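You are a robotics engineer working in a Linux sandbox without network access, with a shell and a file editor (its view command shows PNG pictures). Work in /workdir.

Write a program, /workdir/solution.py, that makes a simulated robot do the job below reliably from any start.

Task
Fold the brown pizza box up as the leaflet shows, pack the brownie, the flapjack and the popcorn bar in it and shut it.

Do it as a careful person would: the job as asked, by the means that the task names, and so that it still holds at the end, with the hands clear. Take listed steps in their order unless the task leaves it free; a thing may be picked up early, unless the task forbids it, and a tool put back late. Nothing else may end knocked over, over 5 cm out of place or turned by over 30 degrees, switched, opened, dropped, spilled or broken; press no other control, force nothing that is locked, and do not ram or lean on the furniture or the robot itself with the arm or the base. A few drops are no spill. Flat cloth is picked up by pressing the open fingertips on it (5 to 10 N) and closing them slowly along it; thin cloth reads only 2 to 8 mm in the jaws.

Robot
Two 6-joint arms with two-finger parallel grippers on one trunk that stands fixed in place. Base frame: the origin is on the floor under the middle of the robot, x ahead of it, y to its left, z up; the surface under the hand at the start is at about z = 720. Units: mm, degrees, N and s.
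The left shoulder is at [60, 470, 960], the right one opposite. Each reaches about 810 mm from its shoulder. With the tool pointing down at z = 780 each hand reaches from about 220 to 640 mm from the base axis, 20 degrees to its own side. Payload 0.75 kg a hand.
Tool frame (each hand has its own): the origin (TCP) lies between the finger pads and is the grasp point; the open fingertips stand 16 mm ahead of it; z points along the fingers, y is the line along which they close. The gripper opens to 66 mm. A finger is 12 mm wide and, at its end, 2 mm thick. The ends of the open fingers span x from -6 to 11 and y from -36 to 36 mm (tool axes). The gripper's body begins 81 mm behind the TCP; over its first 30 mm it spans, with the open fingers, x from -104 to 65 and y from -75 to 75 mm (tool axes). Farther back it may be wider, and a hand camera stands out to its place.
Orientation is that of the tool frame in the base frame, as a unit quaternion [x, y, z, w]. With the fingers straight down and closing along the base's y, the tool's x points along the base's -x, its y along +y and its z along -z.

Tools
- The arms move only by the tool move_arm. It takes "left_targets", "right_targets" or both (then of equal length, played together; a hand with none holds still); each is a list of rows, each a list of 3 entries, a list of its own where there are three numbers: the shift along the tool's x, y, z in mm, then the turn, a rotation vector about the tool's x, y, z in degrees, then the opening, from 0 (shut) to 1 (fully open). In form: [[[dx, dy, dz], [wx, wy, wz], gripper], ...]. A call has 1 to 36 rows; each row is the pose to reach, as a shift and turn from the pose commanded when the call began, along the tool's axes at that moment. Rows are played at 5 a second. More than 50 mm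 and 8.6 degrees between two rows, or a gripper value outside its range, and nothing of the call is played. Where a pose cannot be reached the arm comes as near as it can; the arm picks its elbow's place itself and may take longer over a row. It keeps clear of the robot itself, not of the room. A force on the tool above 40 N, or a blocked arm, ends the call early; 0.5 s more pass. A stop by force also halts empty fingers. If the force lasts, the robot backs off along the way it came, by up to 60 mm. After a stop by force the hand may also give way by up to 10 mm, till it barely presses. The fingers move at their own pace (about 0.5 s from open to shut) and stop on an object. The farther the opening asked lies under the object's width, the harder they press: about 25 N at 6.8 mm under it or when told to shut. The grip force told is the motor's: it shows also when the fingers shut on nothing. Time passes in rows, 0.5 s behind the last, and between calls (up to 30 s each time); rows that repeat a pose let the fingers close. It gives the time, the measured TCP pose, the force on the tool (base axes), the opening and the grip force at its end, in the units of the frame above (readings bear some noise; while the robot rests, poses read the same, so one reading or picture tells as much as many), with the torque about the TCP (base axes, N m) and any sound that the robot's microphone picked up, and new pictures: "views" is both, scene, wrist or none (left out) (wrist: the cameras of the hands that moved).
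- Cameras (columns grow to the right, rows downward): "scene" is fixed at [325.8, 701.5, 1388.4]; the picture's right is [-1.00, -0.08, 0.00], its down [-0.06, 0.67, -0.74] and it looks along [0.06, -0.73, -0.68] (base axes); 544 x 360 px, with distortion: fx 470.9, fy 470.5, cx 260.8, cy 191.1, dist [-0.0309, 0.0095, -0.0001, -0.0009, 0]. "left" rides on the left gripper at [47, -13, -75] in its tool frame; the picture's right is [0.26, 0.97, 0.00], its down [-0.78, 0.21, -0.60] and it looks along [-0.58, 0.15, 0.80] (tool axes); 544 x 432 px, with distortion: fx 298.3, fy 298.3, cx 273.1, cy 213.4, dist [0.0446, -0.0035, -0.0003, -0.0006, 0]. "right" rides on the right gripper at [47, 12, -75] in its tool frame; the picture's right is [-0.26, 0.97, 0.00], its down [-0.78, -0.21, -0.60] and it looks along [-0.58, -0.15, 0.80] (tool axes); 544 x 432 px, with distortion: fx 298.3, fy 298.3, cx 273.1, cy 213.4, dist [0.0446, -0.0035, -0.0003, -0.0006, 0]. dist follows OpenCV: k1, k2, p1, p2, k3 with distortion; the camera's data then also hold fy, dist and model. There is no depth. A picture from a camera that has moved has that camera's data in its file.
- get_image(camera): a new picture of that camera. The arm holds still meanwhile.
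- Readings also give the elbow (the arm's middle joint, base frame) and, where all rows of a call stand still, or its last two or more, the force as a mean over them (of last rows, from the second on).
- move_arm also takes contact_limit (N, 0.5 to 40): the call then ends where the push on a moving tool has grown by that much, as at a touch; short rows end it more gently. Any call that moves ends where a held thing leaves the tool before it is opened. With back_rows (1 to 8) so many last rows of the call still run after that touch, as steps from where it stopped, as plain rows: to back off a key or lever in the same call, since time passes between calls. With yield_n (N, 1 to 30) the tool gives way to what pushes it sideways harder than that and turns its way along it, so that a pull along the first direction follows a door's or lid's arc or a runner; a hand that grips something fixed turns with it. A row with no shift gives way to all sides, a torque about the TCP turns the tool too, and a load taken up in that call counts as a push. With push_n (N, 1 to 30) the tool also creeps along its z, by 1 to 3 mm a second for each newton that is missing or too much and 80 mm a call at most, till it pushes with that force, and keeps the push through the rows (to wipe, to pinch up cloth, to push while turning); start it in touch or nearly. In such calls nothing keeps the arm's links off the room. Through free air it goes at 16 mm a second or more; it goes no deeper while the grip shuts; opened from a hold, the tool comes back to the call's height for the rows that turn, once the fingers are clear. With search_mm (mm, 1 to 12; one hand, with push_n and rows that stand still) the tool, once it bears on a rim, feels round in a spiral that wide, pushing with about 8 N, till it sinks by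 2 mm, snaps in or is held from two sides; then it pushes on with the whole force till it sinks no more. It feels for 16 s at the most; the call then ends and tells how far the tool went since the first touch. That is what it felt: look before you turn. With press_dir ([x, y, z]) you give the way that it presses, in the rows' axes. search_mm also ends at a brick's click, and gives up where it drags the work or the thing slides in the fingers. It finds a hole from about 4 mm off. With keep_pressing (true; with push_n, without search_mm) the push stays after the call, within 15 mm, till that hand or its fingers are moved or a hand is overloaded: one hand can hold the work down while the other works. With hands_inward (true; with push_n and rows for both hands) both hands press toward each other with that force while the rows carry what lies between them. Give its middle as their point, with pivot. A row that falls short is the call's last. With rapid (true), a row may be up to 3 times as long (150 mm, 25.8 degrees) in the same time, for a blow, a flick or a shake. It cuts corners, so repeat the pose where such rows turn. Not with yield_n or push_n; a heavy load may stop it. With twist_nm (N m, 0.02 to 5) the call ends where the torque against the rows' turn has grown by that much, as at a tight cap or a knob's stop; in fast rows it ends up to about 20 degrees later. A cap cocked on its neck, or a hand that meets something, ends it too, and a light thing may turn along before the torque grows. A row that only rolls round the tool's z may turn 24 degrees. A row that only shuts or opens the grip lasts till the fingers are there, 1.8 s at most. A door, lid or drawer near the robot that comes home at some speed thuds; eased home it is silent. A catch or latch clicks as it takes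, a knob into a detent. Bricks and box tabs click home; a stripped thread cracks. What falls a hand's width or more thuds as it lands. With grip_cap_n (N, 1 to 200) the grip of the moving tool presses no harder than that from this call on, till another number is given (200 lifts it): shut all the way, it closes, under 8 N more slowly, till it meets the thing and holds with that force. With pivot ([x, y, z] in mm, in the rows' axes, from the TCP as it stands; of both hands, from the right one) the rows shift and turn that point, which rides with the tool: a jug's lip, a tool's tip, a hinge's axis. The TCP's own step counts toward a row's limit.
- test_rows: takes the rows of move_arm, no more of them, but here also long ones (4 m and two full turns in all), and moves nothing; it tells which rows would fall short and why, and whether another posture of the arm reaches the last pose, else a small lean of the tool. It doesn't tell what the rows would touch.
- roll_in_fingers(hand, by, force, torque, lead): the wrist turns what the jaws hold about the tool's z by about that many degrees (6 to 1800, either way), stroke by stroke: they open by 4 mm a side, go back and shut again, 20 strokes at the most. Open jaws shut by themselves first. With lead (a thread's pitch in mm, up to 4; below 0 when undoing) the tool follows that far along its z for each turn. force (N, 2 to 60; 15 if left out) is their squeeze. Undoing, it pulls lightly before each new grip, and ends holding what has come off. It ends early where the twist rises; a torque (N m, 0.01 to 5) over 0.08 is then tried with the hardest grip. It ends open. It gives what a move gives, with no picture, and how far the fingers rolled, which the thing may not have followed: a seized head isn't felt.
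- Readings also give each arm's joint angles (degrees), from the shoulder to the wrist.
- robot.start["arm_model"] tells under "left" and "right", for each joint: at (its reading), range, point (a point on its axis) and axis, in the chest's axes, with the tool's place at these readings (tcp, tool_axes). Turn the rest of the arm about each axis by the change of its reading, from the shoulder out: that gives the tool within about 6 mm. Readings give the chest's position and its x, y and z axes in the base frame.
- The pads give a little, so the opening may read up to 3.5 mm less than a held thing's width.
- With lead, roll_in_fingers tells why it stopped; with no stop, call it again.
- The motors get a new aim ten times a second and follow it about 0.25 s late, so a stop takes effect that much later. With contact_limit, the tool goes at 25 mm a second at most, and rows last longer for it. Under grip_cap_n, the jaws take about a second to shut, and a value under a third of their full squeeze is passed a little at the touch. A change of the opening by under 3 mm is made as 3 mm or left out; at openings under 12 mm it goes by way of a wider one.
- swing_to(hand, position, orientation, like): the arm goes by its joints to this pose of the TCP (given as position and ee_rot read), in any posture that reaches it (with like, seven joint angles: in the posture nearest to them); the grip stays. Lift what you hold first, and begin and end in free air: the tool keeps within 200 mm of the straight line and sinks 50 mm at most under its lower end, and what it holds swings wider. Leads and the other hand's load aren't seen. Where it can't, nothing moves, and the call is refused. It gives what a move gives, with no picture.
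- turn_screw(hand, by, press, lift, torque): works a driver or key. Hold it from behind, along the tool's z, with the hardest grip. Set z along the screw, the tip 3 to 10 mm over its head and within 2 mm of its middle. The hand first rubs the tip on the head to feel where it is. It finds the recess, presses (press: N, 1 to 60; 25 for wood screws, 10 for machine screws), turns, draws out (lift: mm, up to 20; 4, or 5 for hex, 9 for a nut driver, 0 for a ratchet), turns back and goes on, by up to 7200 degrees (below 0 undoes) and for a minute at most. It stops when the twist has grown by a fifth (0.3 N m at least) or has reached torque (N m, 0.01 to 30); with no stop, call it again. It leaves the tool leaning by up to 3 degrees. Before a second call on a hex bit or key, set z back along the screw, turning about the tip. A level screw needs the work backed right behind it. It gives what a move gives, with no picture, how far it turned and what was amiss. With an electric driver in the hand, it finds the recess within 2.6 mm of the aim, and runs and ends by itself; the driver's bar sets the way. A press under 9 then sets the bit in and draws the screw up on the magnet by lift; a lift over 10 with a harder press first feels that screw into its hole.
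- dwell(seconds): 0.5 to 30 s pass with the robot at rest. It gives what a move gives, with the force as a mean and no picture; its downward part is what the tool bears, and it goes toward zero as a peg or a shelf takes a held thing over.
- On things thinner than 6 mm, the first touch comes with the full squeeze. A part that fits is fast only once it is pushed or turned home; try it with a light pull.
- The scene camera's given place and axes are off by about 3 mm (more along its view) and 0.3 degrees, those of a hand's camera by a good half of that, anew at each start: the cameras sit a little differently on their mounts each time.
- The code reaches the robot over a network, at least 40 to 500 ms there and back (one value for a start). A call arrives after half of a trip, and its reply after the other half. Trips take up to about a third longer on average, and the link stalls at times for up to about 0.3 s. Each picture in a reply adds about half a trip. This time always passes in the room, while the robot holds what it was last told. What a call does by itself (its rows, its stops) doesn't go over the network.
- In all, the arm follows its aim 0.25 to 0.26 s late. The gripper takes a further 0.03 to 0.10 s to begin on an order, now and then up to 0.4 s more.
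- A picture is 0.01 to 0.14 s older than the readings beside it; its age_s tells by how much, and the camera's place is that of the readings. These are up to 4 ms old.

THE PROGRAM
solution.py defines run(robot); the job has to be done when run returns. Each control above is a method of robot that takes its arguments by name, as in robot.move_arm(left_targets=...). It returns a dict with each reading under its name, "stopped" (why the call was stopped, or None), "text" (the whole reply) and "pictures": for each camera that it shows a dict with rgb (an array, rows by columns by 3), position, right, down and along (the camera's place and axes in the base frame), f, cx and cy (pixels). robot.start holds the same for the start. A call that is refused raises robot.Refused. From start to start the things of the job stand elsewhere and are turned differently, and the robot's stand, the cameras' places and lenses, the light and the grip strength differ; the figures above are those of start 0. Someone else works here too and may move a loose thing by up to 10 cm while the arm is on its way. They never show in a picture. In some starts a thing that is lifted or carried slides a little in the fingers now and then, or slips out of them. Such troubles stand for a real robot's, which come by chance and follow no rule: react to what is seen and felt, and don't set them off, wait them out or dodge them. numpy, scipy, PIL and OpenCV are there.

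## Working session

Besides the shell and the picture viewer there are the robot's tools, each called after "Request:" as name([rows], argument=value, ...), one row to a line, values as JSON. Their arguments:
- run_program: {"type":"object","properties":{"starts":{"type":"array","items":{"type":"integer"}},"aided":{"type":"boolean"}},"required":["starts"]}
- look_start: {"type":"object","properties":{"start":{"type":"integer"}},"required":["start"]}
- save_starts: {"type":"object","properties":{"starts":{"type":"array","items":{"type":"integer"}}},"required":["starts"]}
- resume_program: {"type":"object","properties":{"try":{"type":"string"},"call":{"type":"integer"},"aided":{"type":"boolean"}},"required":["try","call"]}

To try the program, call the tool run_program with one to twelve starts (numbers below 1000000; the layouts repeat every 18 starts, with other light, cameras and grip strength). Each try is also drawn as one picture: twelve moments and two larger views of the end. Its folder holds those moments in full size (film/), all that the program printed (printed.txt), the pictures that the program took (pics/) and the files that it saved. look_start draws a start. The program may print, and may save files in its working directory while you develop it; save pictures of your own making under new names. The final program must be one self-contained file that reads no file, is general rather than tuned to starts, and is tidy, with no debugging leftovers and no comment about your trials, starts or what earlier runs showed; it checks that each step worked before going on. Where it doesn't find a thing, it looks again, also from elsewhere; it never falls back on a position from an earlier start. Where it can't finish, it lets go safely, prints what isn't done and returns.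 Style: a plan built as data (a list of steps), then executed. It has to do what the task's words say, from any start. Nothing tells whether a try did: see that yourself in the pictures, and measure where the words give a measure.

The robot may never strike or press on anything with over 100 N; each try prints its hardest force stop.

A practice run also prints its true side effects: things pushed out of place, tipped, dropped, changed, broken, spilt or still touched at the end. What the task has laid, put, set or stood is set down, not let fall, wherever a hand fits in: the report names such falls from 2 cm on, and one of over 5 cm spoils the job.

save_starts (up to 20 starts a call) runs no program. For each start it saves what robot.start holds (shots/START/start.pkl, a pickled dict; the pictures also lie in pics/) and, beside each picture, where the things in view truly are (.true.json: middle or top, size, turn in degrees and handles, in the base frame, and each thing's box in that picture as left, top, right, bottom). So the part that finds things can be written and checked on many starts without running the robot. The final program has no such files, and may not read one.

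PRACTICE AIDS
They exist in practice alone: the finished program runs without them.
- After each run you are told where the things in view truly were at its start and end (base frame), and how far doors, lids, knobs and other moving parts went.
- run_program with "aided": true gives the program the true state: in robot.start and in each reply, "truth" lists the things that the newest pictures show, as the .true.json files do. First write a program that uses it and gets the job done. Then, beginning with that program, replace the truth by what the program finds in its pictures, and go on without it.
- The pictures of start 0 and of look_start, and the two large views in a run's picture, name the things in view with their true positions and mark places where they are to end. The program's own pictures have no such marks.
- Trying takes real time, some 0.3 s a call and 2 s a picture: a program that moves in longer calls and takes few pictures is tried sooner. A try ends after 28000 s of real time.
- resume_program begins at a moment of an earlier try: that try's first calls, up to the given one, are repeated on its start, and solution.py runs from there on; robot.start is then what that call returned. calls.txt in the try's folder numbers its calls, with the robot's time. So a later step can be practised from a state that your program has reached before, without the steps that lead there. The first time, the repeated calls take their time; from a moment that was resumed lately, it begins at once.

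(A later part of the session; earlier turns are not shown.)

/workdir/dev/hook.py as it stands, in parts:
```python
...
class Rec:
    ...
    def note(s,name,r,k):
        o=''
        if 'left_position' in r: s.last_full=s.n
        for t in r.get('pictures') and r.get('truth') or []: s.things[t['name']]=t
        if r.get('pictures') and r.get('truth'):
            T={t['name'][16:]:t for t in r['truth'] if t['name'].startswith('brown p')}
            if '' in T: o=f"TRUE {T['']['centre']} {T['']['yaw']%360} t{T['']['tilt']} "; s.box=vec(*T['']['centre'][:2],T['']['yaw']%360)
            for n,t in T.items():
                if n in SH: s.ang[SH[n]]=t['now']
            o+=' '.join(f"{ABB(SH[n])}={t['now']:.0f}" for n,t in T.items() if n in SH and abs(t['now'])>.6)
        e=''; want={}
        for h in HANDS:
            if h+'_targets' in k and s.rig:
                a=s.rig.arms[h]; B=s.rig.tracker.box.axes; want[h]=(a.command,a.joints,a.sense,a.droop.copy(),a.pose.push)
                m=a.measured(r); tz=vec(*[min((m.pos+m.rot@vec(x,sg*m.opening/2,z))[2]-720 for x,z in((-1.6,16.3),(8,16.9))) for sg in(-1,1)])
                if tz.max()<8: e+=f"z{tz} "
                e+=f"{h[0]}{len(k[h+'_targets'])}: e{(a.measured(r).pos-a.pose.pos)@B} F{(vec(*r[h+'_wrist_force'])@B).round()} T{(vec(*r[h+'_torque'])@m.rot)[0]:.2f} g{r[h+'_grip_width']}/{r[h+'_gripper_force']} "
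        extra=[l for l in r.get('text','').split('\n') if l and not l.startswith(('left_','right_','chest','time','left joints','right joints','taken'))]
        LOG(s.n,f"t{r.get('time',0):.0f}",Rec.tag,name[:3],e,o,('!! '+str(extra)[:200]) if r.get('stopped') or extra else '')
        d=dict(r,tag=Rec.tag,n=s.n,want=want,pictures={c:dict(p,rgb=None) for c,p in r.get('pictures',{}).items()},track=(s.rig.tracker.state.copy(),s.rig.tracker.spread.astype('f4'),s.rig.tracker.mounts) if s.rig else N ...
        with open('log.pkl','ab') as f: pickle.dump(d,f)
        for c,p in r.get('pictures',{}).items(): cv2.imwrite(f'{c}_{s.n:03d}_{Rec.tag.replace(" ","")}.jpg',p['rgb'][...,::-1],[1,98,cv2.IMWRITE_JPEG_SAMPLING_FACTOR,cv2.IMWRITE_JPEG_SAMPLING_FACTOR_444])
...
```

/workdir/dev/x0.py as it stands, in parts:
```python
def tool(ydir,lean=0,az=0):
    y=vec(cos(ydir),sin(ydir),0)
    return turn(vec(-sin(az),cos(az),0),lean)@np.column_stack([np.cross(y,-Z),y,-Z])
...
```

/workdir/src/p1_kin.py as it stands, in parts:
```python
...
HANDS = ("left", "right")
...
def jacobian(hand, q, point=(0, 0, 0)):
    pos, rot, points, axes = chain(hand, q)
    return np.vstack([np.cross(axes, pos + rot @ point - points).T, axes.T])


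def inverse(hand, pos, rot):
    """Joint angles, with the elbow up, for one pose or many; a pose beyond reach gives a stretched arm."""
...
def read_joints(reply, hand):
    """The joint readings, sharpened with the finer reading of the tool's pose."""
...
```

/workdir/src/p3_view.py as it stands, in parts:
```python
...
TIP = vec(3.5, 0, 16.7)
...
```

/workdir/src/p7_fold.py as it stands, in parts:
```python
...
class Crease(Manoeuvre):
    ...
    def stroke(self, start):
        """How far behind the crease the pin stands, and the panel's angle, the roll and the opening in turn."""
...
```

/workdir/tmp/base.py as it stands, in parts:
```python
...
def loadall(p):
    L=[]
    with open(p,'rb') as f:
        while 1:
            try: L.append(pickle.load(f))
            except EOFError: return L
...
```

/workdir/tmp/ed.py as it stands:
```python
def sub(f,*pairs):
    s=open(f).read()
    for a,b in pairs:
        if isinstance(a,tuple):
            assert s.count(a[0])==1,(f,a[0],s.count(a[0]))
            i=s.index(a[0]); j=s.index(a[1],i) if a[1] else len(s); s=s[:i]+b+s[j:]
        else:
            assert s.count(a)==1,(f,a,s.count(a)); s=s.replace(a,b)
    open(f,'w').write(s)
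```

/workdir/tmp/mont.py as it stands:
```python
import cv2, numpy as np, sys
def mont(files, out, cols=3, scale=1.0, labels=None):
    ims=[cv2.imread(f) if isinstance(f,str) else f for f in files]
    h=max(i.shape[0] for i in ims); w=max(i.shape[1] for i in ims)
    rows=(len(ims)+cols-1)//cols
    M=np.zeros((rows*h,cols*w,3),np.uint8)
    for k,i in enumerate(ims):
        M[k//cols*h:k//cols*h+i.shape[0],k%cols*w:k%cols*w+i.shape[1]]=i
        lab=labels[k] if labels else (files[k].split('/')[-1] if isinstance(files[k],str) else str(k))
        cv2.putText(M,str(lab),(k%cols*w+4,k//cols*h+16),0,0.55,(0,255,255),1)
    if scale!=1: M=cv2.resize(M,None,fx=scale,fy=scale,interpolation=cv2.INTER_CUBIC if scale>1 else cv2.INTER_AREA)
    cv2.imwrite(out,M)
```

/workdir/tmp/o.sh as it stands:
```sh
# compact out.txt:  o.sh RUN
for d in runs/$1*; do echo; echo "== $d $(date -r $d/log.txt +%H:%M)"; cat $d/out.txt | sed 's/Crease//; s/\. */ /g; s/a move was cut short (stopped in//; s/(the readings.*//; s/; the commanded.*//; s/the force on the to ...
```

```bash
cd /workdir; cat > tmp/l.sh <<'E'
# compact log: l.sh RUN FROMCALL TOCALL [drop-regex]
awk -v a=$2 -v b=$3 '$1+0>=a && $1+0<=b && $4!="get" && $4!="swi"' runs/$1/log.txt | sed -E "s/(${4:-zzz})=[-0-9]* ?//g; s/TRUE \[[^]]*\] [0-9.]* //; s/ s[0-9]+ mov / /; s/ t[0-9]+ / /; s/'stops so far[^']*',? ?//; s/!! \[\]//; s/the force on the tool.*/FORCE/; s/\. / /g; s/\.\]/]/g; s/\[ +/[/g; s/ T-?[0-9.]+//; s/ t0 / /; s/ +/ /g" | cut -c1-170
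E
sed -i "s/'right joints','taken')/'right joints','taken','stops so')/" dev/hook.py
D='flap|.W|.BE'; bash tmp/l.sh 023_start0 199 205 $D; echo; bash tmp/l.sh 023_start12 205 217 $D; echo; bash tmp/l.sh 023_start3 206 218 $D; echo;  bash tmp/l.sh 023_start11 320 326 $D; grep -h 'short' runs/023_start3/log.txt runs/023_start11/log.txt | grep -v '^==' | sed 's/.*!!//' | cut -c1-300
```

```text
199 l5: e[-0.7 -1.7 -0.7] F[3 -12 4] g0.0/20.1 inner=39 top=20 front=42 FFE=86 NFE=90 FS=75 NS=78 
200 l5: e[-0.7 -1.7 -1.2] F[2 -9 4] g0.0/19.6 inner=47 top=22 front=52 FFE=86 NFE=90 FS=75 NS=78 
201 l5: e[2.4 2.6 0.5] F[-1 1 6] g60.0/1.0 inner=43 top=19 front=71 NFE=90 FFE=86 FS=75 NS=78 
202 l5: e[2.4 3.5 0.7] F[3 -3 6] g60.0/0.5 top=21 inner=48 front=87 NFE=90 FFE=93 FS=75 NS=78 
203 l5: e[1.4 -1.1 7.3] F[8 -20 23] g64.5/0.1 top=20 inner=62 front=94 FFE=105 NFE=109 FS=78 NS=78 
204 l5: e[-0.2 7.4 22 ] F[-3 4 1] g54.0/0.1 inner=66 top=18 front=93 FFE=105 NFE=105 FS=78 NS=79 !! ['stopped in row 5 (left hand): FORCE
205 l5: e[1.4 -0.2 0.4] F[-0 -0 -7] g64.2/1.4 t1 inner=34 top=7 front=81 back=1 NFE=90 FFE=87 FS=75 NS=78 

205 l5: e[0.9 -1.1 -0.6] F[-1 -3 -6] g0.0/17.5 inner=34 top=10 front=23 FS=79 FFE=86 NS=78 NFE=87 
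206 l5: e[0.6 0.1 1.1] F[5 -10 2] g0.0/17.3 inner=38 top=11 front=36 FFE=86 NFE=87 FS=79 NS=78 
207 l5: e[0.1 -1.6 0.1] F[7 -11 5] g0.0/17.7 inner=37 top=11 front=50 FFE=86 NFE=87 FS=79 NS=78 
208 l5: e[-0.2 -0.7 0.7] F[6 -9 4] g0.0/17.4 inner=38 top=11 front=66 FFE=86 NFE=87 FS=79 NS=78 
209 l5: e[1.5 0.8 -0.9] F[5 -9 5] g60.1/0.1 top=6 inner=27 front=88 FFE=89 NFE=89 FS=79 NS=78 
210 l5: e[0.8 -2.5 -0.7] F[7 -11 5] g59.7/0.1 top=19 inner=41 front=96 FFE=124 NFE=128 FS=76 NS=77 
211 l5: e[-1.4 -0.9 7.4] F[8 -17 19] g65.3/0.0 top=35 front=103 inner=38 FFE=145 NFE=147 FS=72 NS=71 
212 l5: e[-1 11.3 25.3] F[9 -16 25] g34.6/1.4 top=36 inner=38 front=103 FFE=146 NFE=147 FS=72 NS=71 
213 l5: e[-1.3 19 31.8] F[5 -7 22] g21.4/10.6 top=36 inner=39 front=103 FFE=150 NFE=150 FS=71 NS=72 
214 l1: e[-1.6 19.5 32.5] F[7 -7 24] g16.2/6.4 top=39 inner=35 front=103 FFE=151 NFE=150 FS=71 NS=72 
215 l6: e[-2.1 19 32.1] F[-1 4 25] g0.0/15.4 
216 l11: e[4.5 -1.3 -5.3] F[0 -1 -4] g66.0/0.1 
217 r12: e[1.6 -1.5 -0.7] F[-0 -0 -7] g66.0/0.1 

206 l5: e[0.3 -1 -0.5] F[1 -5 -5] g0.0/25.7 inner=33 top=12 front=19 NS=79 FS=78 FFE=85 NFE=90 
207 l5: e[0.2 -0.1 1.4] F[1 -8 -1] g0.0/25.5 inner=36 top=14 front=33 FFE=85 NFE=90 NS=79 FS=78 
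208 l5: e[0.3 -1.3 0.9] F[3 -11 5] g0.0/26.5 inner=39 top=14 front=45 FFE=85 NFE=90 NS=79 FS=78 
209 l5: e[0.1 -0.3 0.6] F[3 -10 5] g0.0/25.3 inner=50 top=14 front=55 FFE=85 NFE=90 NS=79 FS=78 
210 l5: e[2.9 3.1 1.5] F[-0 1 7] g60.0/0.6 inner=47 top=11 front=74 NFE=90 FFE=86 NS=79 FS=78 
211 l5: e[2.8 1.8 1.2] F[3 -7 6] g60.2/1.1 top=13 inner=56 front=86 NFE=90 FFE=89 NS=79 FS=78 
212 l5: e[1.8 -0.7 4.4] F[5 -17 17] g65.5/0.0 top=16 inner=71 front=93 NFE=109 FFE=105 NS=79 FS=78 
213 l5: e[1.5 7.6 20.6] F[9 -23 29] g43.9/14.4 inner=78 top=14 front=93 NFE=107 FFE=105 NS=80 FS=79 
214 l5: e[1.1 13.2 27 ] F[7 -16 28] g39.4/32.8 inner=90 top=6 front=92 NFE=105 FFE=103 NS=81 FS=80 
215 l2: e[1.2 15.6 27.1] F[5 -11 25] g38.1/33.2 inner=95 top=4 front=92 NFE=104 FFE=102 NS=82 FS=81 
216 l6: e[0.7 7.5 26.1] F[6 -15 34] g22.3/33.4 
217 l11: e[4 -1.8 -6.6] F[-0 1 -5] g65.8/0.0 
218 r12: e[1.5 0.2 -2.2] F[0 0 -6] g66.0/0.0 

320 l5: e[-0.8 -1.3 1.5] F[6 -10 5] g0.0/18.1 inner=36 top=14 front=52 NFE=88 FS=76 NS=78 
321 l5: e[0.6 1.8 0.5] F[-1 -1 6] g15.0/0.1 inner=32 top=11 front=73 NFE=88 FS=76 NS=78 
322 l5: e[2.4 1.1 -0.2] F[6 -7 5] g60.0/0.1 top=8 inner=25 front=91 NFE=92 FS=76 NS=78 
323 l5: e[1.9 -1 -1.4] F[7 -10 6] g59.8/0.0 top=28 inner=39 front=99 FFE=129 NFE=144 FS=71 NS=76 
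324 l5: e[-0.6 1.1 17.7] F[2 -2 2] g57.3/0.1 top=33 inner=36 front=102 FFE=141 NFE=143 FS=70 NS=71 !! ['stopped in row 5 (left hand): FORCE
325 l5: e[-2.7 1.3 4.9] F[-0 -0 -7] g66.0/0.1 inner=18 top=13 front=76 NFE=93 FS=69 NS=70 
326 l5: e[-3 1.4 6 ] F[-1 0 -7] g66.0/0.0 inner=18 top=13 FS=69 NS=70 front=55 FFE=87 NFE=88 
 ["left hand out of reach, approached as far as the arm can: row 1 (row 1: the arm can't take that pose from this posture; short by 0.0 mm and 3.0 degrees)"]
 ["left hand out of reach, approached as far as the arm can: row 1 (row 1: the arm can't take that pose from this posture; short by 0.0 mm and 4.0 degrees)", 'stops so far: 1, the hardest at 40 N']
```

```bash
cd /workdir; grep 'FS=\(1[0-9][0-9]\|[678][0-9]\)' runs/019_start0/log.txt | grep -v EST | sed 's/TRUE \[[^]]*\] [0-9.]* //; s/ mov / /' | cut -c1-130 | tail -32; for k in 0 12 3 11 13; do grep -E ' s[13] mov [lr](2[5-9]|3[0-9]):' runs/023_start$k/log.txt | grep -v 'g6[56].[0-9]/0.[01] *$ xx' | awk -v k=$k '{print k, $0}' | cut -c1-100; done; tail -22 dev/e7.py
```

```text
31 t69 a90 r17: e[-0.6  2.1 -0.9] F[-13.  -3.  -6.] T0.01 g66.0/0.0  t0 FS=81 
33 t76 a130 r18: e[-1.8  1.9  2.8] F[-12.  -2.   0.] T-0.04 g66.0/0.0  t0 FS=122 
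34 t79 rel r14: e[-0.4 -0.6  0.5] F[10.  4.  3.] T0.06 g66.0/0.0  t0 FS=63 
35 t84 a150 r20: e[-4.3 -0.   6.7] F[-8. -1.  8.] T-0.21 g66.0/0.1  t0 FS=137 FBE=-5 FFE=-5 
36 t88 rel r16: e[-1.7 -0.5  1.2] F[10.  4.  3.] T-0.08 g66.0/0.2  t0 FS=74 FBE=-1 FFE=-1 
37 t94 a180 r23: e[-16.2  -2.3  14. ] F[-6.  0. 21.] T-0.51 g66.0/0.1  t0 FS=142 FBE=-16 FFE=-16 
38 t98 rel r19: e[-1.1 -1.   0.3] F[11.  3.  2.] T-0.05 g66.0/0.0  t0 FS=80 FBE=-4 FFE=-4 
39 t104 a180 r23: e[-16.   -3.3  13.4] F[-5.  0. 20.] T-0.47 g66.0/0.1  t0 FS=142 FBE=-16 FFE=-16 
40 t108 rel r19: e[-0.7 -0.3  1.2] F[10.  4.  3.] T-0.05 g66.0/0.1  t0 FS=83 FBE=-5 FFE=-5 
43 t125 press r1: e[-15.2  -2.2  10.7] F[-4.  1. 24.] T-0.59 g66.0/0.1  t0 FS=148 FBE=-31 FFE=-31 
44 t130 rel r22: e[-1.3 -0.8  0.4] F[10.  4.  3.] T-0.03 g66.0/0.1  t0 FS=88 FBE=-15 FFE=-15 
0 45 t111 s1 mov l34: e[-3.8 -1.6 -5.4] F[  1. -11.   4.] T-0.08 g66.0/0.2   
0 46 t118 s1 mov r32: e[ 0.1 -1.2 -1.7] F[-0. -1.  3.] T-0.05 g66.0/0.0   
0 52 t131 s1 mov r27: e[-1.3  4.6  1. ] F[-7. -0.  7.] T-0.15 g66.0/0.0   
0 85 t218 s3 mov l36: e[-1.4 -3.2 -5.6] F[ 7. -8.  2.] T-0.08 g66.0/0.2   
0 86 t226 s3 mov r36: e[0.4 0.7 1.1] F[5. 3. 0.] T0.06 g66.0/0.0   
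0 93 t244 s3 mov r27: e[ 2.3 -0.7 -2.5] F[ 7.  2. 17.] T0.76 g66.0/0.0   
12 61 t148 s1 mov r36: e[-2.1 -1.6  1.7] F[-8. -2. -4.] T0.08 g66.0/0.0   
12 69 t166 s1 mov l28: e[-3.1 -2.4  1.2] F[-7.  4. 17.] T-0.49 g66.0/0.1   
12 103 t250 s3 mov r35: e[-1.   2.6 -1.6] F[-1. -0.  3.] T0.13 g66.0/0.1   
12 104 t258 s3 mov l36: e[ 2.5  1.6 -3.9] F[ 2. -7.  3.] T-0.05 g66.0/0.0   
12 110 t270 s3 mov l27: e[0.1 0.2 0.5] F[ 7. -3. 17.] T-0.51 g66.0/0.1   
3 63 t157 s1 mov l26: e[-0.3 -2.4 -5.7] F[ 9. -7.  2.] T-0.12 g66.0/0.1   
3 64 t165 s1 mov r35: e[ 0.3 -1.2 -0.1] F[-6. -9. -4.] T0.06 g65.7/0.1   
3 70 t178 s1 mov r27: e[ 1.4  0.5 -0.2] F[-4. -1. 18.] T-0.54 g65.6/0.0   
3 94 t247 s3 mov l30: e[-1.8 -2.4 -5.7] F[ 6. -9.  2.] T-0.08 g66.0/0.0   
3 95 t255 s3 mov r36: e[1.9 1.6 0.5] F[ 7.  4. -1.] T0.02 g66.0/0.1   
3 102 t273 s3 mov r27: e[-2.7 -0.3  0.1] F[ 6.  2. 17.] T0.67 g66.0/0.0   
11 166 t388 s1 mov l30: e[-0.6 -1.6 -6.3] F[ 9. -6.  2.] T0.10 g66.0/0.0   
11 167 t396 s1 mov r36: e[ 1.8 -1.6 -1.4] F[ -8. -10.  -4.] T0.00 g66.0/0.0   
11 173 t408 s1 mov r27: e[0.6 1.6 1.3] F[-5. -2. 14.] T-0.41 g66.0/0.0   
11 208 t496 s3 mov r36: e[-0.7 -0.6  2. ] F[-4. -8. -4.] T0.03 g66.0/0.1   
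11 210 t503 s3 mov l28: e[-1.7 -1.8 -3.3] F[ 4. -6.  2.] T-0.13 g66.0/0.0   
11 216 t515 s3 mov l27: e[ 0.6 -0.3 -0. ] F[ 5. -3. 17.] T-0.66 g65.8/0.0   
13 192 t494 s1 mov l30: e[ 0.2 -2.2 -3.9] F[ 7. -8.  2.] T0.09 g65.9/0.0   !! ['stops so far: 1, the
13 193 t502 s1 mov r36: e[ 1.2 -0.2 -2.1] F[-9. -8. -4.] T0.09 g65.9/0.0   !! ['stops so far: 1, the
13 200 t518 s1 mov r27: e[0.1 1.1 1.8] F[-2.  2. 11.] T-0.45 g65.9/0.0   !! ['stops so far: 1, the h
13 233 t611 s3 mov r36: e[-0.5  0.6 -0.4] F[7. 3. 2.] T-0.01 g65.9/0.0   !! ['stops so far: 1, the h
13 235 t620 s3 mov l36: e[-0.9 -1.8 -7.1] F[  3. -11.   3.] T-0.03 g65.9/0.1   !! ['stops so far: 1,
    b.go('down',left=[L(45,10,3),L(45,10,3,F=(0,0,-22))],pace=6,hold=1)
    for push in (9,12,7,14):
        b.go('above',right=[R(-142,v,15)],free=True,look=['right'],doubt=[3,3,1])
        b.go('down',right=[R(-142,v,0),R(-142,v,0,F=(0,0,-6))],pace=6,hold=1)
        b.go('push',right=[R(-135.7,v,0,F=(4,0,-6)),R(-134,v,0,F=(push+3,0,-5))],pace=3,hold=1,pic='wrist')
        def A(a): return R(-86.5-47.5*cos(a),v,47.5*sin(a),F=push*vec(cos(a),0,-sin(a))+min(a/15,2.5)*vec(sin(a),0,cos(a)))
        b.go('lift',right=[A(a) for a in (1,3,6,10,15)],pace=5,pic='wrist')
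        if b.rec.ang['far side']>4: b.go('lift',right=[A(a) for a in range(20,61,5)],pace=6,pic='wrist')
        b.go('up',right=[R(-125,v,70),R(-145,v,70)],free=True,look=['right'],doubt=[10,10,2])
        if b.rec.ang['far side']>8: break
    b.go('above',right=[R(-148,v,20)],left=[L(45,10,25),L(10,-35,25)],free=True,look=['right'],grip_cap_n=200)
    b.go('down',right=[R(-148,v,4)],left=[L(10,-35,3),L(10,-35,3,F=(0,0,-20))],pace=6,hold=2)
    def arc(a):
        e=vec(-86.5-W*cos(a)-1.5*sin(a),v,1.5+W*sin(a)-1.5*cos(a)); f=max(a,73)
        p=e-15*vec(-cos(f),0,sin(f)); p[2]=max(p[2],4)
        return R(*p,F=np.interp(a,[20,50,90,180],[0,3,5,9])*vec(sin(a),0,cos(a)))
    last=20
    for top in (90,130,150,180,180):
        b.go(f'a{top}',right=[arc(a) for a in range(last,top+1,10)],pace=8,hold=3,pic='wrist'); last=30
        b.go('rel',right=[arc(a).but(push=(0,0,0)) for a in range(top,29,-10)],pace=12,hold=2,look=['right'],doubt=[5,5,2])
    b.go('press',right=[arc(a) for a in range(30,181,10)]+[arc(180).but(push=(0,0,-20))],pace=8,hold=50,pic='both')
    b.go('rel',right=[arc(a).but(push=(0,0,0)) for a in range(180,29,-10)],pace=12,hold=2,pic='both')
```

```bash
cd /workdir
D='flap|.BE|.FE|.S|top|inner|front'; bash tmp/l.sh 023_start0 268 313 $D | grep 'z\[\|FORCE'; grep -B3 'short by' runs/023_start3/log.txt | cut -c1-130; python3 - <<'E'
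exec(open('tmp/base.py').read())
for k in (3,11):
  L=loadall(f'runs/023_start{k}/log.pkl')
  for r in L:
    if 'short by' in r.get('text',''): print(r['n'],r['left_joint angles'],np.degrees(r['want']['left'][1]),L[r['n']-1].get('left_joint angles'))
for k in (0,3,12,13,15,10):
  for r in loadall(f'runs/023_start{k}/log.pkl'):
    if r.get('stopped') and 'right' in r['stopped']: print(k,r['n'],r['tag'],r['stopped'][11:18],np.degrees(read_joints(r,'right')).round(),r['right_position'],r['right_grip_width'],r['right_gripper_force'])
E
```

```text
270 z[2.9 0.5] r9: e[0.5 -0.5 0 ] F[3 1 19] g65.1/0.0 
271 z[2.7 2.5] r5: e[1.3 -0.3 0 ] F[9 2 20] g64.2/4.5 
279 z[4.5 2.7] r9: e[-3.2 -1 1.6] F[4 1 19] g66.0/0.0 
280 z[2.8 2.8] r5: e[-3.5 -0.6 -0.1] F[3 1 12] g42.3/3.1 
282 r15: e[-18 -0.9 -92.9] F[1 1 0] g60.0/0.0 !! ['stopped in row 5 (right hand): FORCE
292 z[3 -0.1] r9: e[-1.3 -0.6 0.1] F[2 3 22] g66.0/0.1 
293 z[2.8 1.6] r5: e[0.6 -0.7 -0.1] F[9 3 20] g65.4/6.0 
294 r16: e[-1.9 -1.9 3.3] F[-1 1 1] g56.1/0.0 !! ['stopped in row 16 (right hand): FORCE
304 z[3 0.3] r9: e[-1.7 -1.6 0 ] F[5 2 12] g65.7/0.0 
305 z[3.1 2.2] r5: e[-0.1 -1.6 0.2] F[7 0 12] g63.9/7.0 
313 z[2.8 0.2] r9: e[-1.5 -0.2 -0.2] F[3 1 17] g65.4/0.0 
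235 t615 s9 mov l5: e[-0.8 11.5 21.7] F[  6. -15.  23.] T0.75 g39.7/33.1  TRUE [343.0, -44.0, 721.0] 190.0 t0 inner=99 top=3 front
236 t616 s9 mov l3: e[-0.7 15.7 24.8] F[  5. -12.  23.] T1.20 g39.0/32.6  TRUE [343.0, -45.0, 721.0] 190.0 t0 inner=102 top=2 fron
237 t623 s9 mov l6: e[-0.7 13.6 24.3] F[ 5. -8. 25.] T0.23 g34.3/32.7   
238 t629 s9 mov l11: e[ -0.7  13.1 -67.7] F[0. 1. 1.] T0.26 g33.9/12.6   !! ["left hand out of reach, approached as far as the arm
238 [58.8, 43.7, 0.0, 77.1, -1.1, 56.7, 68.7] [-58.33  36.7   75.97   1.15  67.25 -67.96] [58.8, 43.7, 0.0, 77.1, -1.2, 56.6, 68.7]
350 [57.9, 48.6, 0.0, 65.9, -1.2, 60.1, 49.4] [-57.18  42.45  65.04   1.26  69.97 -48.59] [58.3, 48.8, 0.0, 65.9, -1.2, 59.4, 49.5]
0 282 s10 row 5 ( [ 27.  42.  97.  11.  75. -81.] [342.3, -285.3, 754.4] 60.0 0.0
0 294 s10 row 16  [ 27.  42.  96.  11.  74. -81.] [349.5, -282.9, 753.5] 56.1 0.0
0 316 s10 row 13  [ 26.  49.  82.  10.  84. -81.] [386.7, -274.3, 754.8] 64.2 0.1
3 302 s10 row 16  [ 28.  42.  96.  12.  75. -74.] [343.1, -276.5, 754.2] 58.6 0.1
3 422 s12 row 17  [ 45.  33. 117. -24.  59.  73.] [304.8, -322.6, 750.3] 50.7 0.1
12 300 s10 row 11  [ 29.  34. 111.  12.  59. -72.] [314.0, -286.6, 750.1] 64.4 0.0
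13 31 s10 row 15  [ 20.  34. 115.  13.  64. -80.] [298.6, -339.8, 755.5] 64.3 0.0
13 341 s8 row 1 ( [ 51.  45.  89.  55.  35. -10.] [321.6, 9.5, 755.3] 55.7 0.1
15 39 s10 row 15  [ 17.  31. 120.   8.  61.  98.] [292.0, -374.2, 754.5] 54.8 0.1
15 52 s10 row 14  [ 17.  34. 115.   8.  65. -82.] [304.2, -366.2, 753.7] 47.9 2.4
10 31 s10 row 13  [ 23.  30. 120.  17.  53. -70.] [296.8, -316.5, 750.5] 58.6 0.0
10 53 s10 row 5 ( [ 17.  37. 108.  17.  69. -75.] [320.4, -331.9, 754.7] 62.1 0.0
```

```bash
cd /workdir; D='flap|.BE|.FE|.S|top|inner|front'; bash tmp/l.sh 023_start0 281 316 $D | grep ' r1[0-9]:\| r[23][0-9]:'; echo;  bash tmp/l.sh 023_start11 33 138 $D | grep -B0 -A1 'r5: .*g.*/[1-9]' | grep -v '^--'; echo; bash tmp/l.sh 023_start15 58 80 $D
```

```text
281 r15: e[-2.7 -0.4 -3.2] F[14 2 23] g41.7/0.2 
282 r15: e[-18 -0.9 -92.9] F[1 1 0] g60.0/0.0 !! ['stopped in row 5 (right hand): FORCE
285 r12: e[-3.1 0.6 4.2] F[1 -0 -5] g66.0/0.0 
289 r12: e[-2 2 1.7] F[-7 -3 -4] g66.0/0.0 
294 r16: e[-1.9 -1.9 3.3] F[-1 1 1] g56.1/0.0 !! ['stopped in row 16 (right hand): FORCE
297 r12: e[-2.5 -0.1 1.9] F[2 1 -4] g65.7/0.0 
301 r12: e[-3.1 -1.4 1 ] F[-6 -2 -4] g65.7/0.1 
306 r19: e[-5.5 -2.3 -0 ] F[16 3 24] g23.1/0.0 
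307 r17: e[-1.4 -0.2 3.3] F[-7 -2 -2] g65.7/0.1 
315 z[3.9 7 ] r28: e[-4.4 -0.8 0.5] F[-8 -3 9] g14.4/0.3 
316 r24: e[-24.3 -1.6 -92.2] F[4 0 9] g64.2/0.1 !! ['stopped in row 13 (right hand): FORCE

36 z[2.1 1.8] r5: e[1.3 2.2 -0.7] F[7 8 21] g63.2/6.3 
37 r15: e[-1.9 2.7 -2.5] F[14 11 30] g46.9/0.0 
45 z[2.2 1.8] r5: e[0.6 -1.9 -0.6] F[6 3 13] g64.9/4.9 
46 r15: e[0.1 -1.5 0.1] F[18 9 34] g56.1/5.3 
54 z[2.1 2.3] r5: e[0.2 2.2 -0.7] F[6 6 20] g61.5/4.7 
55 r19: e[-1.1 2.6 -1 ] F[16 10 32] g22.6/0.1 
72 z[1.9 2.2] r5: e[-1.4 -1.6 -0.5] F[-10 -5 6] g63.4/6.1 
73 r15: e[1.8 0.2 -1 ] F[-0 3 21] g51.0/0.0 
81 z[2 2.1] r5: e[-1.5 0.3 -0.5] F[-8 -3 6] g62.2/6.2 
82 r15: e[0.6 0.5 -1.5] F[-3 4 21] g48.8/0.1 
90 z[2.2 2.4] r5: e[-0.1 1.1 -0.6] F[-7 -4 8] g65.3/5.8 
91 r13: e[-2.4 1.1 1 ] F[-4 3 21] g49.5/4.1 
99 z[1 2.3] r5: e[0.3 0.8 -0.5] F[-7 -3 7] g57.5/5.2 
100 r19: e[1.8 1.4 -1.3] F[-5 3 23] g18.5/0.0 
117 z[2.3 2 ] r5: e[0.9 0.9 -0.4] F[5 5 19] g64.3/4.0 
118 r15: e[0.3 0.9 0.3] F[10 16 34] g55.4/5.8 
126 z[2 1.7] r5: e[0.6 0.7 -0.7] F[5 4 17] g59.2/5.6 
127 r18: e[-0.7 -1.5 -1.3] F[8 15 30] g17.9/0.0 

59 r12: e[-0.1 0.6 1.3] F[-6 -1 -4] g65.8/0.0 
61 r4: e[3.5 1.4 -2 ] F[0 -0 4] g65.8/0.0 
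62 z[2.6 -0.2] r9: e[0.3 -0 -0.1] F[5 4 20] g65.5/0.0 
63 z[2.7 1 ] r5: e[-4.6 -0.2 -0.3] F[5 3 11] g47.9/2.3 
64 r20: e[-3.6 -0.7 -2.3] F[14 1 27] g18.1/0.1 
65 r17: e[-1.7 -0.2 2.2] F[-6 -1 -2] g65.7/0.1 
68 r4: e[0.8 -0.6 -1.5] F[6 1 2] g65.7/0.0 
70 r5: e[1.2 0.4 -0.7] F[2 0 3] g65.7/0.1 
71 z[2.9 0.3] r9: e[-0.8 0.8 -0.1] F[3 2 16] g65.1/0.1 
72 z[2.7 1.9] r5: e[-3.4 0.2 -0.4] F[9 2 14] g50.9/0.4 
73 z[3 3.4] r36: e[-1.5 0.5 -0 ] F[-4 1 4] g40.6/4.1 
74 z[3 3.5] r1: e[-1.4 0.5 -0 ] F[-5 2 4] g40.6/4.1 
75 r21: e[-1.3 0.5 1 ] F[-6 -1 -3] g66.0/0.2 
78 r4: e[-0.4 -0.1 -1.3] F[6 1 1] g66.0/0.0 
80 r5: e[1.4 1 -0.5] F[-1 1 2] g66.0/0.0 
```

```bash
cd /workdir; cat > tmp/fr.py <<'E'
exec(open('tmp/base.py').read())
for k in (0,3,12,13,15,10,11):
  L=loadall(f'runs/023_start{k}/log.pkl')
  for h in HANDS:
    A=[];B=[];P=[];E=[]
    for r in L:
      if h in r['want'] and not r['stopped']:
        cmd,q,s,dr,push=r['want'][h]; qr=read_joints(r,h); J=jacobian(h,qr); J[:3]/=1000
        A.append(s); B.append(-J.T@np.r_[r[h+'_wrist_force'],r[h+'_torque']]); P.append(jacobian(h,qr,TIP)[:3].T@push/1000); E.append(inverse(h,*cmd)-qr)
    if len(A)<20: continue
    A,B,P,E=map(np.array,(A,B,P,E)); f=~P.any(1); o=''
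    tau=np.array([np.polyfit(A[f,j],B[f,j],1) for j in range(6)]); 
    K=np.array([np.polyfit(E[:,j],B[:,j],1) for j in range(6)]); res=B-K[:,0]*E-K[:,1]
    hy=np.array([np.polyfit(A[f,j],np.degrees(E[f,j]),1) for j in range(6)])
    print(k,h[0],'tau',tau[:,0],'K',K[:,0].round(),'res',res.std(0)[:3],'load',np.array([np.linalg.lstsq(np.c_[A[~f,j],P[~f,j]],B[~f,j]-tau[j,1],rcond=None)[0] for j in (1,2)]).ravel())
E
python3 tmp/fr.py
```

```text
0 l tau [ 0.13  1.46  1.78 -0.03  0.29  0.06] K [ 51. 183. 207.   8.  66.   4.] res [0.44 1.56 1.15] load [1.77 0.67 2.28 0.94]
0 r tau [ 0.22  0.76  1.9  -0.04 -0.56  0.07] K [ 69. 163. 189.   4.  56.   8.] res [0.44 2.37 1.23] load [0.85 0.71 1.66 0.7 ]
3 l tau [0.18 1.67 1.55 0.08 0.36 0.04] K [ 41. 122.  46.  19.  15.   4.] res [0.38 2.8  2.12] load [3.08 0.42 1.85 0.7 ]
3 r tau [ 0.18  0.76  2.19 -0.06 -0.57  0.06] K [ 64. 177. 216.  18.  94.   8.] res [0.37 1.85 1.03] load [0.93 0.73 2.2  0.66]
12 l tau [ 0.05  2.24  1.13  0.04 -0.08  0.04] K [ 69. 191. 225.  17. 115.   5.] res [0.5  1.69 1.44] load [3.03 0.41 2.17 0.58]
12 r tau [ 0.13  0.71  1.65 -0.05 -0.48  0.06] K [ 68. 195. 192.   7.  86.   7.] res [0.37 1.84 1.33] load [1.34 0.78 1.64 0.75]
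13 l tau [0.17 1.04 1.71 0.03 0.53 0.05] K [ 60. 145. 212.  28.  31.   6.] res [0.5  1.7  1.27] load [1.27 0.78 1.97 1.02]
13 r tau [ 0.17  0.63  1.77 -0.04 -0.48  0.05] K [ 60. 171. 211.  17.  59.   6.] res [0.38 2.48 1.34] load [1.   0.74 1.36 0.86]
15 r tau [ 0.19  0.29  1.64 -0.09  0.16  0.09] K [ 62. 133. 198.   3. 122.  10.] res [0.23 1.15 0.83] load [1.13 0.53 1.99 0.52]
10 r tau [ 0.14  0.29  2.1  -0.04 -0.94  0.08] K [ 57. 209. 195.  26.  71.   9.] res [0.27 2.18 1.62] load [0.88 0.74 1.82 0.81]
11 l tau [-0.05  1.35  1.41 -0.03  0.3   0.06] K [ 52. 107.  23.  31.  10.   8.] res [0.51 2.75 2.27] load [1.64 0.73 2.1  0.99]
11 r tau [ 0.17  0.64  1.81 -0.05 -0.49  0.07] K [ 69. 160. 222.   6.  96.   6.] res [0.39 2.3  1.33] load [1.23 0.77 1.62 0.79]
```

```bash
cd /workdir; cat > tmp/fr.py <<'E'
exec(open('tmp/base.py').read())
np.set_printoptions(precision=1)
for k in (0,3,12,13,10,11):
  L=loadall(f'runs/023_start{k}/log.pkl'); h='right'
  A=[];B=[];N=[];C=[]
  for r in L:
      if h in r['want'] and not r['stopped']:
        cmd,q,s,dr,push=r['want'][h]; qr=read_joints(r,h); Ji=np.linalg.pinv(jacobian(h,qr)[:3].T/1000)
        A.append(np.c_[-Ji*s,-push]); B.append(r[h+'_wrist_force']); N.append((r['n'],r['tag'],s,push)); C.append(np.c_[-Ji*(inverse(h,*cmd)-qr),Ji])
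  A,B,C=map(np.array,(A,B,C)); x=np.linalg.lstsq(A.reshape(-1,7),B.ravel(),rcond=None)[0]; res=B-A@x
  y=np.linalg.lstsq(C.reshape(-1,12),B.ravel(),rcond=None)[0]
  print(k,x,res.std(0),'|',y[:6],(B-C@y).std(0))
  if k==11:
    for n,b,e in zip(N,B,res):
      if np.linalg.norm(b)>27: print('  ',*n,b,e)
E
python3 tmp/fr.py
```

```text
0 [ 0.4  1.4  1.7  0.7 -0.4  0.   0.7] [3.8 2.6 3.4] | [ 58.4 195.1 211.3 235.8 122.7  -0. ] [3.3 2.3 4.7]
3 [ 0.4  1.5  2.2  0.8 -0.2 -0.   0.7] [3.  2.2 3.5] | [ 68.7 196.  225.6  74.7 166.8  -0. ] [2.4 1.7 3.5]
12 [ 0.3  1.6  1.8  0.7 -0.2 -0.   0.8] [3.7 2.7 3.2] | [ 69.3 205.  214.8  81.3 161.   -0. ] [2.9 2.3 3.4]
13 [ 0.3  1.6  1.8  0.4 -0.3  0.   0.7] [3.8 3.3 3.3] | [ 43.  189.7 223.6 236.  152.4  -0. ] [3.3 2.8 4.8]
10 [ 0.3  1.4  1.9  0.3 -0.5  0.   0.7] [3.7 2.6 4. ] | [ 49.6 193.3 211.2  80.4 164.7   0. ] [3.6 2.5 4.5]
11 [ 0.3  1.7  1.7  0.6 -0.5  0.   0.8] [3.8 3.  3.3] | [ 56.3 180.2 213.2 277.  165.3   0. ] [3.6 2.7 4.8]
   37 s10 [-1.  1. -1.  1.  1. -1.] [  3.8  -0.9 -20. ] [-16.5  -7.   30.1] [-10.1  -5.1   8. ]
   46 s10 [-1.  1. -1.  1.  1. -1.] [  3.8  -0.9 -20. ] [-19.4  -5.   33.7] [-13.   -3.   11.7]
   55 s10 [-1.  1. -1.  1.  1. -1.] [  4.6  -1.1 -20. ] [-18.4  -6.3  32.2] [-11.2  -4.8  10.4]
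   118 s12 [ 1.  1. -1. -1.  1.  1.] [  1.2   3.7 -20. ] [-14.6 -12.4  34.1] [-9.7 -8.  12. ]
   127 s12 [ 1.   1.  -1.  -0.9  1.   1. ] [  1.4   4.5 -20. ] [-12.  -12.1  30.1] [-7.1 -6.9  8.2]
   195 s2 [-1.  1. -1.  1.  1. -1.] [  2.5  -0.8 -20. ] [-11.5 -11.8  24.2] [-6.4 -6.8  4.3]
   204 s2 [-1.  1. -1.  1.  1. -1.] [  2.5  -0.8 -20. ] [-11.6 -10.8  24.1] [-6.5 -5.8  4.2]
```

```bash
cd /workdir; sed -i 's|Ji=np.linalg.pinv(jacobian(h,qr)\[:3\].T/1000)|J=jacobian(h,qr); J[:3]/=1000; Ji=np.linalg.inv(J.T)[:3]|' tmp/fr.py; python3 tmp/fr.py
```

```text
0 [ 0.2  1.4  0.8 -0.3  0.2  0.1  0.7] [2.7 2.  2.9] | [ 64.  137.1  70.1  -9.9   6.3   4.9] [3.8 2.8 4.9]
3 [ 0.2  1.6  1.1 -0.2  0.   0.1  0.7] [2.2 1.6 2.9] | [ 60.9 173.8 105.  -26.9  41.2  16.4] [3.  2.1 3.4]
12 [ 0.2  1.6  0.7 -0.2  0.   0.   0.8] [2.7 2.  2.9] | [ 54.8 158.4  75.6 -31.5   8.7  20.4] [4.  3.4 4.3]
13 [ 0.2  1.6  0.6 -0.2  0.3  0.1  0.7] [2.7 2.7 2.9] | [ 59.3 137.9  82.4 -19.1 -11.6  22.6] [3.5 3.5 5.1]
10 [ 0.2  1.4  0.7 -0.4  0.3  0.1  0.7] [3.3 2.5 3.6] | [ 34.1 131.1  65.6 -19.9 -31.1  10.3] [5.  3.7 5.6]
11 [ 0.2  1.6  0.7 -0.1  0.1  0.   0.8] [3.  2.4 3. ] | [ 61.6 133.8  91.7 -13.2  33.1  20.7] [4.  3.5 5.2]
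   37 s10 [-1.  1. -1.  1.  1. -1.] [  3.8  -0.9 -20. ] [-16.5  -7.   30.1] [-7.5 -6.  10. ]
   46 s10 [-1.  1. -1.  1.  1. -1.] [  3.8  -0.9 -20. ] [-19.4  -5.   33.7] [-10.4  -3.9  13.7]
   55 s10 [-1.  1. -1.  1.  1. -1.] [  4.6  -1.1 -20. ] [-18.4  -6.3  32.2] [-8.5 -5.5 12.2]
   118 s12 [ 1.  1. -1. -1.  1.  1.] [  1.2   3.7 -20. ] [-14.6 -12.4  34.1] [-9.  -5.3 14.1]
   127 s12 [ 1.   1.  -1.  -0.9  1.   1. ] [  1.4   4.5 -20. ] [-12.  -12.1  30.1] [-6.3 -4.2 10. ]
   195 s2 [-1.  1. -1.  1.  1. -1.] [  2.5  -0.8 -20. ] [-11.5 -11.8  24.2] [-1.2 -3.3  5. ]
   204 s2 [-1.  1. -1.  1.  1. -1.] [  2.5  -0.8 -20. ] [-11.6 -10.8  24.1] [-1.2 -2.2  4.9]
```

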